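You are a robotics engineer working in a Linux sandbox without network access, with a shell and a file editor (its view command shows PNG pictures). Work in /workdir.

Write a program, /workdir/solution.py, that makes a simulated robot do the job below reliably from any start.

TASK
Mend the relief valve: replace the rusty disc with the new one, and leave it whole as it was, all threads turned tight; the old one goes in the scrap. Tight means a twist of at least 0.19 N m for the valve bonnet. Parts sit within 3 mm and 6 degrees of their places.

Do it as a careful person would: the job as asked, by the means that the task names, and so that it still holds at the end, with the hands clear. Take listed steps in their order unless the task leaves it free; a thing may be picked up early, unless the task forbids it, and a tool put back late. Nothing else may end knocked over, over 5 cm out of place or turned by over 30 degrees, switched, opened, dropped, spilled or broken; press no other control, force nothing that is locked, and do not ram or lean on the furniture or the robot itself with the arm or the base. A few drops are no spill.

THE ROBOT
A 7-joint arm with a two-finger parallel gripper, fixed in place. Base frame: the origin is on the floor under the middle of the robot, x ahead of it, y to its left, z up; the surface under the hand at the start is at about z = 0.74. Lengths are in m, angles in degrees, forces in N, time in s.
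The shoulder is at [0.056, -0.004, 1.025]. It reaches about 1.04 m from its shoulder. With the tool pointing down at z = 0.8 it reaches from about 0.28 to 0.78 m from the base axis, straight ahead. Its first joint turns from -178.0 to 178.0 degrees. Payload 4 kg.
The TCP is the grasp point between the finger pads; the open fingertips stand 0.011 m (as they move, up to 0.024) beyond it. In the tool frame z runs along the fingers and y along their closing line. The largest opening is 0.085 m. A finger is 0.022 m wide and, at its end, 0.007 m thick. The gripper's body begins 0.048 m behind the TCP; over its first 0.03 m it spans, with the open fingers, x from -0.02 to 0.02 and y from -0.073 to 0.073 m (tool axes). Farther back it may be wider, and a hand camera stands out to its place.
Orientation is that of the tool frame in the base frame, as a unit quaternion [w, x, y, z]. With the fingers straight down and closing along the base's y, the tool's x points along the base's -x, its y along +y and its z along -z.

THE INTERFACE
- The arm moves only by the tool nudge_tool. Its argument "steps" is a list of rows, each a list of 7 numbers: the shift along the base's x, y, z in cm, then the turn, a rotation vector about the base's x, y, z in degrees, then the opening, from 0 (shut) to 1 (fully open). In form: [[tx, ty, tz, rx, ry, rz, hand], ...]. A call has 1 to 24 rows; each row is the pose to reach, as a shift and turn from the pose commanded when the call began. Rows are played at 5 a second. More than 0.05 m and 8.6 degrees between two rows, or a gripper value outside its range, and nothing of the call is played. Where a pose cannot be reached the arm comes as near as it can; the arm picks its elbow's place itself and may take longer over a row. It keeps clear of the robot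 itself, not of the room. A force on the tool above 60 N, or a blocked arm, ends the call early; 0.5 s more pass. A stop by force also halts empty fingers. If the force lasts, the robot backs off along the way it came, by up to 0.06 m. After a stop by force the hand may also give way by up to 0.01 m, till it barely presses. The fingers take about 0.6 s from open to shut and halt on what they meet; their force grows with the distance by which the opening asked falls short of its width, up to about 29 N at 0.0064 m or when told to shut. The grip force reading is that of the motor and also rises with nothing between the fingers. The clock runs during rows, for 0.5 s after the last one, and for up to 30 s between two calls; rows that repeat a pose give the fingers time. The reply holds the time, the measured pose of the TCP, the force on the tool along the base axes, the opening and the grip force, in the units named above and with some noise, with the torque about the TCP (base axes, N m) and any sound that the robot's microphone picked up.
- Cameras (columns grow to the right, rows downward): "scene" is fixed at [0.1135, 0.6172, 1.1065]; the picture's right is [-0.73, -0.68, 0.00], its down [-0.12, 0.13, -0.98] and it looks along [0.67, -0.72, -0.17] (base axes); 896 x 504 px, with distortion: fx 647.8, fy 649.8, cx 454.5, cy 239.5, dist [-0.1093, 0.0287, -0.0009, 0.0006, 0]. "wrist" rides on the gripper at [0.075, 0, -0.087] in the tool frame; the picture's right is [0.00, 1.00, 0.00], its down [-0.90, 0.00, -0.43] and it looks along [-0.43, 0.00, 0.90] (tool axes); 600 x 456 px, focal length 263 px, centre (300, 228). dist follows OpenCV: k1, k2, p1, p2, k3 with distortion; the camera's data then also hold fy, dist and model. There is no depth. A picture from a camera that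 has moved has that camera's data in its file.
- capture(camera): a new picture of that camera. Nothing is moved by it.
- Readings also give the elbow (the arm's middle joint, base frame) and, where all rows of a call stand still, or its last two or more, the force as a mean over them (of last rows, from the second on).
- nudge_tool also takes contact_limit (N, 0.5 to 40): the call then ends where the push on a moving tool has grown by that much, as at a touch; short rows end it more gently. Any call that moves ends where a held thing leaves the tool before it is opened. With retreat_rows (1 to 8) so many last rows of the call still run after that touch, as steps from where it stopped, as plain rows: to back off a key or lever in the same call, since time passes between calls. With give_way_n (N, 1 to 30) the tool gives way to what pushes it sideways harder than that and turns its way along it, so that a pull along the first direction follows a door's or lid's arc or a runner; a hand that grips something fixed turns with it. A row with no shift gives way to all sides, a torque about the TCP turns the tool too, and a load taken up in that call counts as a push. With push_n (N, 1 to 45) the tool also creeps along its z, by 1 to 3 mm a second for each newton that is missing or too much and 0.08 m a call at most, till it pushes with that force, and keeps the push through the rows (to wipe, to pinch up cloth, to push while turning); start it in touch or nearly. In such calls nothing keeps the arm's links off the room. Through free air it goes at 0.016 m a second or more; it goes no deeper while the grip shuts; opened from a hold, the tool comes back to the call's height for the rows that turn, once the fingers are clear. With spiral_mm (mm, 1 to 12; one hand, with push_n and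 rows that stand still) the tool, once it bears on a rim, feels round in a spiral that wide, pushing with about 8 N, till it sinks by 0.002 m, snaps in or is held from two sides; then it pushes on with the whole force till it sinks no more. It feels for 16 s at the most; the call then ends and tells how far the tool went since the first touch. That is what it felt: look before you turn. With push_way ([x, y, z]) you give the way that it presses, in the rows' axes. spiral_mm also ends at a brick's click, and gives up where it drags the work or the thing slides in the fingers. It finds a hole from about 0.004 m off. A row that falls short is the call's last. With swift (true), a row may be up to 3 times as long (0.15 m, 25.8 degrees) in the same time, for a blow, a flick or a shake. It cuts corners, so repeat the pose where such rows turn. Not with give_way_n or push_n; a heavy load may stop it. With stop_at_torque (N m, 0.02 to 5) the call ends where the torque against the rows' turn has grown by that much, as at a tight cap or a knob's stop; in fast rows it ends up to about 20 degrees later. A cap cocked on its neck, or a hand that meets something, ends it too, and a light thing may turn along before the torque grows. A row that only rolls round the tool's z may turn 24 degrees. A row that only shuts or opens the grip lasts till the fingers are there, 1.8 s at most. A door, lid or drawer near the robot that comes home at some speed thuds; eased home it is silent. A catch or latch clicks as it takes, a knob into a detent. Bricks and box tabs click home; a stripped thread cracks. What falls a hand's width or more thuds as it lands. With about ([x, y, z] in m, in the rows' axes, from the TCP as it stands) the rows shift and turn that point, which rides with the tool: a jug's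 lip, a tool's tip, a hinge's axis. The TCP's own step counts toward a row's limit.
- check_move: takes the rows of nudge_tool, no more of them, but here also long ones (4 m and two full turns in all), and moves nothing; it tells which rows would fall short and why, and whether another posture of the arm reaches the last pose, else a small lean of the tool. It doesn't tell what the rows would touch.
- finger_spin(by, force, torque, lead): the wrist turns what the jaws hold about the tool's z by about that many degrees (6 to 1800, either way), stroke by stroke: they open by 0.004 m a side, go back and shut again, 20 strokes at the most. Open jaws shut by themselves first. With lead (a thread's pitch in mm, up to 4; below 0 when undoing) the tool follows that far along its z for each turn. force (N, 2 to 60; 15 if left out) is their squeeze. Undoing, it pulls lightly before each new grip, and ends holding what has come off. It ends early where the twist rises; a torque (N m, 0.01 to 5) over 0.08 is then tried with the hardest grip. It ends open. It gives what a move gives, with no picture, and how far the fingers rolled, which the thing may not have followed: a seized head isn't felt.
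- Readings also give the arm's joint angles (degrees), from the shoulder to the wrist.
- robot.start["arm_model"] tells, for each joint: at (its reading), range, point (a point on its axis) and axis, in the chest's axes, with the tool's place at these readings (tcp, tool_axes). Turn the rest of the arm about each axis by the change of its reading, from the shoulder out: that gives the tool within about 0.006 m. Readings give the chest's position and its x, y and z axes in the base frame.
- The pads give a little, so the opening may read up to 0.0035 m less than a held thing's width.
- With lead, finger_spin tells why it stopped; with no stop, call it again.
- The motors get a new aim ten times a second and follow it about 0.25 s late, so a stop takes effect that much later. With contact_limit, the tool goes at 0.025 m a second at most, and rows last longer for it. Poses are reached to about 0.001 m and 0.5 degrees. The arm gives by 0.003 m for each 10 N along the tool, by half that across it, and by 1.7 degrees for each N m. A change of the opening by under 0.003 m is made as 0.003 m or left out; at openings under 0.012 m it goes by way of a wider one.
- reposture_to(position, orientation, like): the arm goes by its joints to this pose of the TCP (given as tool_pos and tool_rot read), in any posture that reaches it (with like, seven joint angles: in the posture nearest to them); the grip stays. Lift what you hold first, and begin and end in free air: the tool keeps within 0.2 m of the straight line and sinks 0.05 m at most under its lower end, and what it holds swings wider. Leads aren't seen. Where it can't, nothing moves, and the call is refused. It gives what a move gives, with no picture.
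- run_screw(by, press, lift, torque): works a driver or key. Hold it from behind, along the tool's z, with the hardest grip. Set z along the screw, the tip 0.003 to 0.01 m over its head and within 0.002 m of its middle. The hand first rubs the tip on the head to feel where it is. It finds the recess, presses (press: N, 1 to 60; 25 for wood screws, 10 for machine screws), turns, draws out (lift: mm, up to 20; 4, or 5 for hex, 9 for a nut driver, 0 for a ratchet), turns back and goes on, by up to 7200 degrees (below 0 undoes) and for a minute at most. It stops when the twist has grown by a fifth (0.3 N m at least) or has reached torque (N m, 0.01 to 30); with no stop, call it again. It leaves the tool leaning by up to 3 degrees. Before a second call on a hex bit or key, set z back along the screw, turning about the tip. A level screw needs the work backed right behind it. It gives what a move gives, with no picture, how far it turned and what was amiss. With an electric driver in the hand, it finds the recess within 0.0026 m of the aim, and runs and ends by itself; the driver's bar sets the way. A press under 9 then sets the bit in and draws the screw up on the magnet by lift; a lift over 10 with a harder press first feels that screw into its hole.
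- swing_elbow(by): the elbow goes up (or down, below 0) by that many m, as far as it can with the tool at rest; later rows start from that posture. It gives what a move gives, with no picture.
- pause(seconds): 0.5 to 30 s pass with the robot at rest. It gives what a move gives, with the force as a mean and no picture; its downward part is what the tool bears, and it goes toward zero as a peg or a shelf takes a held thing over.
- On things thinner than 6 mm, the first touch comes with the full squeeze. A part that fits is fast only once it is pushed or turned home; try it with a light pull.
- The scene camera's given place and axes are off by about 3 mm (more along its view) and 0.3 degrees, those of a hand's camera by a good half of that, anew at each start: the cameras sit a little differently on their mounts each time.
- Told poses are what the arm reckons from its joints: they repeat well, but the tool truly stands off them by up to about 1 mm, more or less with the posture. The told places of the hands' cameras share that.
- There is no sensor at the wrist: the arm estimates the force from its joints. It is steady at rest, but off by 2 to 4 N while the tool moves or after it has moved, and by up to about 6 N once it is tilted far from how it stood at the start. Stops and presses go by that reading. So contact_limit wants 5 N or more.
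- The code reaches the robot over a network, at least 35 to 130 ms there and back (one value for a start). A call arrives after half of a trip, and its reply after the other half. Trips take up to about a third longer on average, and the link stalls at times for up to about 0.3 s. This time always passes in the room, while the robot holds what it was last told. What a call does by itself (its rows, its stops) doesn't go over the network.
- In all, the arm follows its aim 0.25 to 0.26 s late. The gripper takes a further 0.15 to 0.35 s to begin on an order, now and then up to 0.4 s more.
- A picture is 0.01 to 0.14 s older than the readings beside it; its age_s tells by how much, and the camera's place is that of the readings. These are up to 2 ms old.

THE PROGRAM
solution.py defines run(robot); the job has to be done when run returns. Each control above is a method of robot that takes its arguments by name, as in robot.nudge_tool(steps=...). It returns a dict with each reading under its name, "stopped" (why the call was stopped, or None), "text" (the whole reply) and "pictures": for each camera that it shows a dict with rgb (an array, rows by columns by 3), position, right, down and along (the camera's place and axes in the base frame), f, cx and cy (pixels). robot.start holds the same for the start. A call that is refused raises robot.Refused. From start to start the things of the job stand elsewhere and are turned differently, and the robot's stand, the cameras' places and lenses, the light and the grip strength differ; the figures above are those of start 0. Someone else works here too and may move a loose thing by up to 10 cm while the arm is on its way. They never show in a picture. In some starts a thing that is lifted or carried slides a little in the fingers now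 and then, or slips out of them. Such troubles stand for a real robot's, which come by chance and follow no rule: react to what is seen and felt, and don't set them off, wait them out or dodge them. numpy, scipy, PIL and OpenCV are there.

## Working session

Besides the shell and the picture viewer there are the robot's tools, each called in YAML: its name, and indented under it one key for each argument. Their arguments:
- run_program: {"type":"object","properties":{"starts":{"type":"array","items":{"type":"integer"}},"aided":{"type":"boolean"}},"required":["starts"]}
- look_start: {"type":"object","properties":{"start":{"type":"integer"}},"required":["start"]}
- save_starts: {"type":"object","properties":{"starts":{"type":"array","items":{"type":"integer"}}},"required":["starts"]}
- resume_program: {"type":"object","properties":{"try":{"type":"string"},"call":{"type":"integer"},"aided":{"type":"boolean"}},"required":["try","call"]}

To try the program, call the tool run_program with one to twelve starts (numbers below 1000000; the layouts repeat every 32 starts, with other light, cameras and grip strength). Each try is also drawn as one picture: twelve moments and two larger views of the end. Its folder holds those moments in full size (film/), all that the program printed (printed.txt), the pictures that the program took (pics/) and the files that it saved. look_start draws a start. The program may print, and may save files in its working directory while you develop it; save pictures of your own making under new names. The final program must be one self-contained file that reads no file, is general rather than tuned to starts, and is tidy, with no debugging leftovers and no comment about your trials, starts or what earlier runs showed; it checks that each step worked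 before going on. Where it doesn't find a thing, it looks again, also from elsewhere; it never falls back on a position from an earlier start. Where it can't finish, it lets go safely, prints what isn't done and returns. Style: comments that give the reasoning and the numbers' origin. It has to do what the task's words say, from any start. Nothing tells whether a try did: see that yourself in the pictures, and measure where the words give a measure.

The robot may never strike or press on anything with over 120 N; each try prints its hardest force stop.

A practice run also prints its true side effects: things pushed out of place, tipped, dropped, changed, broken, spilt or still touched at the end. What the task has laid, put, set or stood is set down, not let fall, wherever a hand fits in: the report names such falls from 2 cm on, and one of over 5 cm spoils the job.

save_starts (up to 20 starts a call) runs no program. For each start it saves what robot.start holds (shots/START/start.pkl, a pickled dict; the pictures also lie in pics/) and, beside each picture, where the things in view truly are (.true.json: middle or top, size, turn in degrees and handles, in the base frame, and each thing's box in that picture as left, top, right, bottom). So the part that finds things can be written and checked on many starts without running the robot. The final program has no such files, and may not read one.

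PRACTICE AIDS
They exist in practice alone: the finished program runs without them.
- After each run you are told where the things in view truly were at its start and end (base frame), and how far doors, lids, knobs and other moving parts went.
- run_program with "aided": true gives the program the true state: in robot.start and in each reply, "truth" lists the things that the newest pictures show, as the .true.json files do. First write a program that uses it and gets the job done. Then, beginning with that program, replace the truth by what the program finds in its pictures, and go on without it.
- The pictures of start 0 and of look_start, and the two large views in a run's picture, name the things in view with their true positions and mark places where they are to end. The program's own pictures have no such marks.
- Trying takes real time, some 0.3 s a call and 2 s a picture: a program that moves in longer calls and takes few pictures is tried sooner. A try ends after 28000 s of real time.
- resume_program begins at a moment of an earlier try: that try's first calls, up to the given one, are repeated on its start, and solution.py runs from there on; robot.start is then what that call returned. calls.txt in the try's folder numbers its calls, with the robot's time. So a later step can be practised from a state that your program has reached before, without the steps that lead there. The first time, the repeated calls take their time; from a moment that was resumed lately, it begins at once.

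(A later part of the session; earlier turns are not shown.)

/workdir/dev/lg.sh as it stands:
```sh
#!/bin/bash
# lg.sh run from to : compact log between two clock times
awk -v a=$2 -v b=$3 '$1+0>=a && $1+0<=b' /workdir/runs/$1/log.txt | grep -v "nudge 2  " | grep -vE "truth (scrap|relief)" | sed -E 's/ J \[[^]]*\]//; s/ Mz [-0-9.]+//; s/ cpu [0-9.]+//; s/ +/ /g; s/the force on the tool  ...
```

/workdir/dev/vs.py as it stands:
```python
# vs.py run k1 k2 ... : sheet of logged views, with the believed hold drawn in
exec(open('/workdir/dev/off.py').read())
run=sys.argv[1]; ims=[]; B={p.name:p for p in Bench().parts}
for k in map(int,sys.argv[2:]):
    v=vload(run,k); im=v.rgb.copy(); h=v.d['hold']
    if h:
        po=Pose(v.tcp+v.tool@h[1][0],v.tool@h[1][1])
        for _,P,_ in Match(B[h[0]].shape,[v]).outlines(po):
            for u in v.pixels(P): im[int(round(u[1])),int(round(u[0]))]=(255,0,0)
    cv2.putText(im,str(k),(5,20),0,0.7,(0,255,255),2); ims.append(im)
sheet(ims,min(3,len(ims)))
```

run_program:
  starts: [0]
  aided: true

```text
start 0: the program ran to its end; ended at 1 s after 5 calls; force stops 0; side effects: none; picture: runs/013_start0/film.png
truly, at the start (base frame, m): new disc middle [0.705, 0.163, 0.792], turned 19.0 degrees; valve bonnet middle [0.73, 0.05, 0.858], turned -90.0 degrees; scrap top [0.74, -0.26, 0.744], turned -90.0 degrees
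truly, at the end (base frame, m): new disc middle [0.705, 0.163, 0.792], turned 19.0 degrees; valve bonnet middle [0.73, 0.05, 0.858], turned -90.0 degrees; scrap top [0.74, -0.26, 0.744], turned -90.0 degrees
yaw': -90.0, 'tilt': 0, 'foot_top_z': [0.798, 0.917]}, {'name': 'scrap', 'top': [0.74, -0.26, 0.744], 'size': [0.148, 0.118], 'yaw': -90.0}]} every row is in reach
{'stopped': None, 'every row is in reach': '', 'truth': [{'name': 'new disc', 'centre': [0.705, 0.163, 0.792], 'size': [0.029, 0.029, 0.103], 'yaw': 19.0, 'tilt': 0, 'foot_top_z': [0.74, 0.843]}, {'name': 'valve bonnet', 'centre': [0.73, 0.05, 0.858], 'size': [0.054, 0.062, 0.119], 'yaw': -90.0, 'tilt': 0, 'foot_top_z': [0.798, 0.917]}, {'name': 'scrap', 'top': [0.74, -0.26, 0.744], 'size': [0.148, 0.118], 'yaw': -90.0}]} every row is in reach
{'stopped': None, 'would fall short': 'row 1, 2, 3 (row 1: joint 6, 7 at its end (1 is at the shoulder); short by 0.083 m and 27.0 degrees; another posture of the arm reaches the last pose)', 'truth': [{'name': 'new disc', 'centre': [0.705, 0.163, 0.792], 'size': [0.029, 0.029, 0.103], 'yaw': 19.0, 'tilt': 0, 'foot_top_z': [0.74, 0.843]}, {'name': 'valve bonnet', 'centre': [0.73, 0.05, 0.858], 'size': [0.054, 0.062, 0.119], 'yaw': -90.0, 'tilt': 0, 'foot_top_z': [0.798, 0.917]}, {'name': 'scrap', 'top': [0.74, -0.26, 0.744], 'size': [0.148, 0.118], 'yaw': -90.0}]} would fall short: row 1, 2, 3 (row 1: joint 6, 7 at its end (1 is at the shoulder); short by 0.083 m and 27.0 degrees; another posture of the arm reaches the last pose)
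{'stopped': None, 'would fall short': 'row 2, 3 (row 2: joint 6 at its end (1 is at the shoulder); short by 0.37 m and 0.0 degrees; another posture of the arm reaches the last pose)', 'truth': [{'name': 'new disc', 'centre': [0.705, 0.163, 0.792], 'size': [0.029, 0.029, 0.103], 'yaw': 19.0, 'tilt': 0, 'foot_top_z': [0.74, 0.843]}, {'name': 'valve bonnet', 'centre': [0.73, 0.05, 0.858], 'size': [0.054, 0.062, 0.119], 'yaw': -90.0, 'tilt': 0, 'foot_top_z': [0.798, 0.917]}, {'name': 'scrap', 'top': [0.74, -0.26, 0.744], 'size': [0.148, 0.118], 'yaw': -90.0}]} would fall short: row 2, 3 (row 2: joint 6 at its end (1 is at the shoulder); short by 0.37 m and 0.0 degrees; another posture of the arm reaches the last pose)
clock: 1.4
tool_pos: [0.3432, -0.2852, 1.1109]
tool_rot: [0.0, 0.0, 1.0, 0.0]
contact_force: [0.1, -0.1, -0.1]
moment: [0.02, 0.01, 0.0]
grip_width: 0.0851
grip_force: 0.1
joint angles: [-42.9, 12.0, 3.2, 80.9, -0.7, 87.1, -133.9]
elbow: [0.1211, -0.064, 1.4361]
out of reach, approached as far as the arm can: row 1
chest position: [-0.0001, -0.0001, 1.0247]
chest axes: [[1.0, 0.0, 0.0], [0.0, 1.0, 0.0], [0.0, 0.0, 1.0]]
```

```bash
cd /workdir; dev/lg.sh 012_start9 292 309 150 | grep -v "truth" ; grep "truth valve spring" runs/012_start9/log.txt | awk '$1>270 && $1<330'; python3 dev/vs.py 012_start9 37 38 39
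```

```text
 292.3 view 37 [ 0.6782 -0.0689 0.8637] w 0.0407
 292.3 < look_at = [v36, v37]
 292.3 fit [v36, v37] S(P([ 0.6507 -0.1222 0.7541] lean 90.0 az 15) e0.38 c0.67 n249 m1.9) moved [ 0. -0. -0.]
 292.3 < identify spring [v36, v37] P([ 0.6862 -0.1129 0.7552] lean 95.9 az -164) = P([ 0.6507 -0.1222 0.7541] lean 90.0 az 15)
 292.3 > pick spring G(yaw 15 tilt -9 pinch [ 0. 0. 12.4] spare 12)
 292.3 > approach spring G(yaw 15 tilt -9 pinch [ 0. 0. 12.4] spare 12)
 294.2 . nudge 1 [0.6782, -0.0689, 0.8635] F [-0.8, -0.3, 0.1] w 0.0407
 294.2 > travel H([ 0.6704 -0.1168 0.8072] 15 -9.0)
 296.9 . nudge 5 [0.6698, -0.1171, 0.8977] F [-0.8, 1.6, 0.3] w 0.0407
 298.3 . nudge 4 [0.6702, -0.1167, 0.8078] F [-1.2, 1.1, 0.3] w 0.0407
 299.4 view 38 [ 0.6699 -0.1167 0.8075] w 0.0407
 299.4 fit [v38] S(P([ 0.6483 -0.1228 0.7541] lean 90.0 az 16) e0.56 c0.83 n157 m3.7) moved [ 0. -0.1 0. ]
 300.5 . nudge 1 [0.6675, -0.1168, 0.8066] F [-0.6, 1.2, -0.4] w 0.0407
 302.2 . nudge 8 G [0.6684, -0.1169, 0.794] F [0.4, 1.4, 0.6] w 0.0407 stopped in row 6: TOUCH
 303.3 . nudge 5 G [0.6674, -0.1168, 0.7943] F [-0.1, 1.8, 0.5] w 0.0407 stopped in row 2: TOUCH
 303.3 !! Upset approach the fingers met something on their way down
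 303.3 > recover spring
 304.4 . nudge 1 [0.6673, -0.1168, 0.794] F [0.4, 1.6, -0.9] w 0.0529
 307.0 > search spring
 307.0 > look_at [ 0.6661 -0.1178 0.74 ] 0.2700 0.0700
 307.0 > travel H([ 0.5841 -0.1732 1.0008] -11 15.0)
 308.6 . nudge 4 [0.6674, -0.1167, 0.8962] F [-0.3, 1.1, -0.6] w 0.0529
 299.4           truth valve spring [0.667, -0.117, 0.755] 90
```

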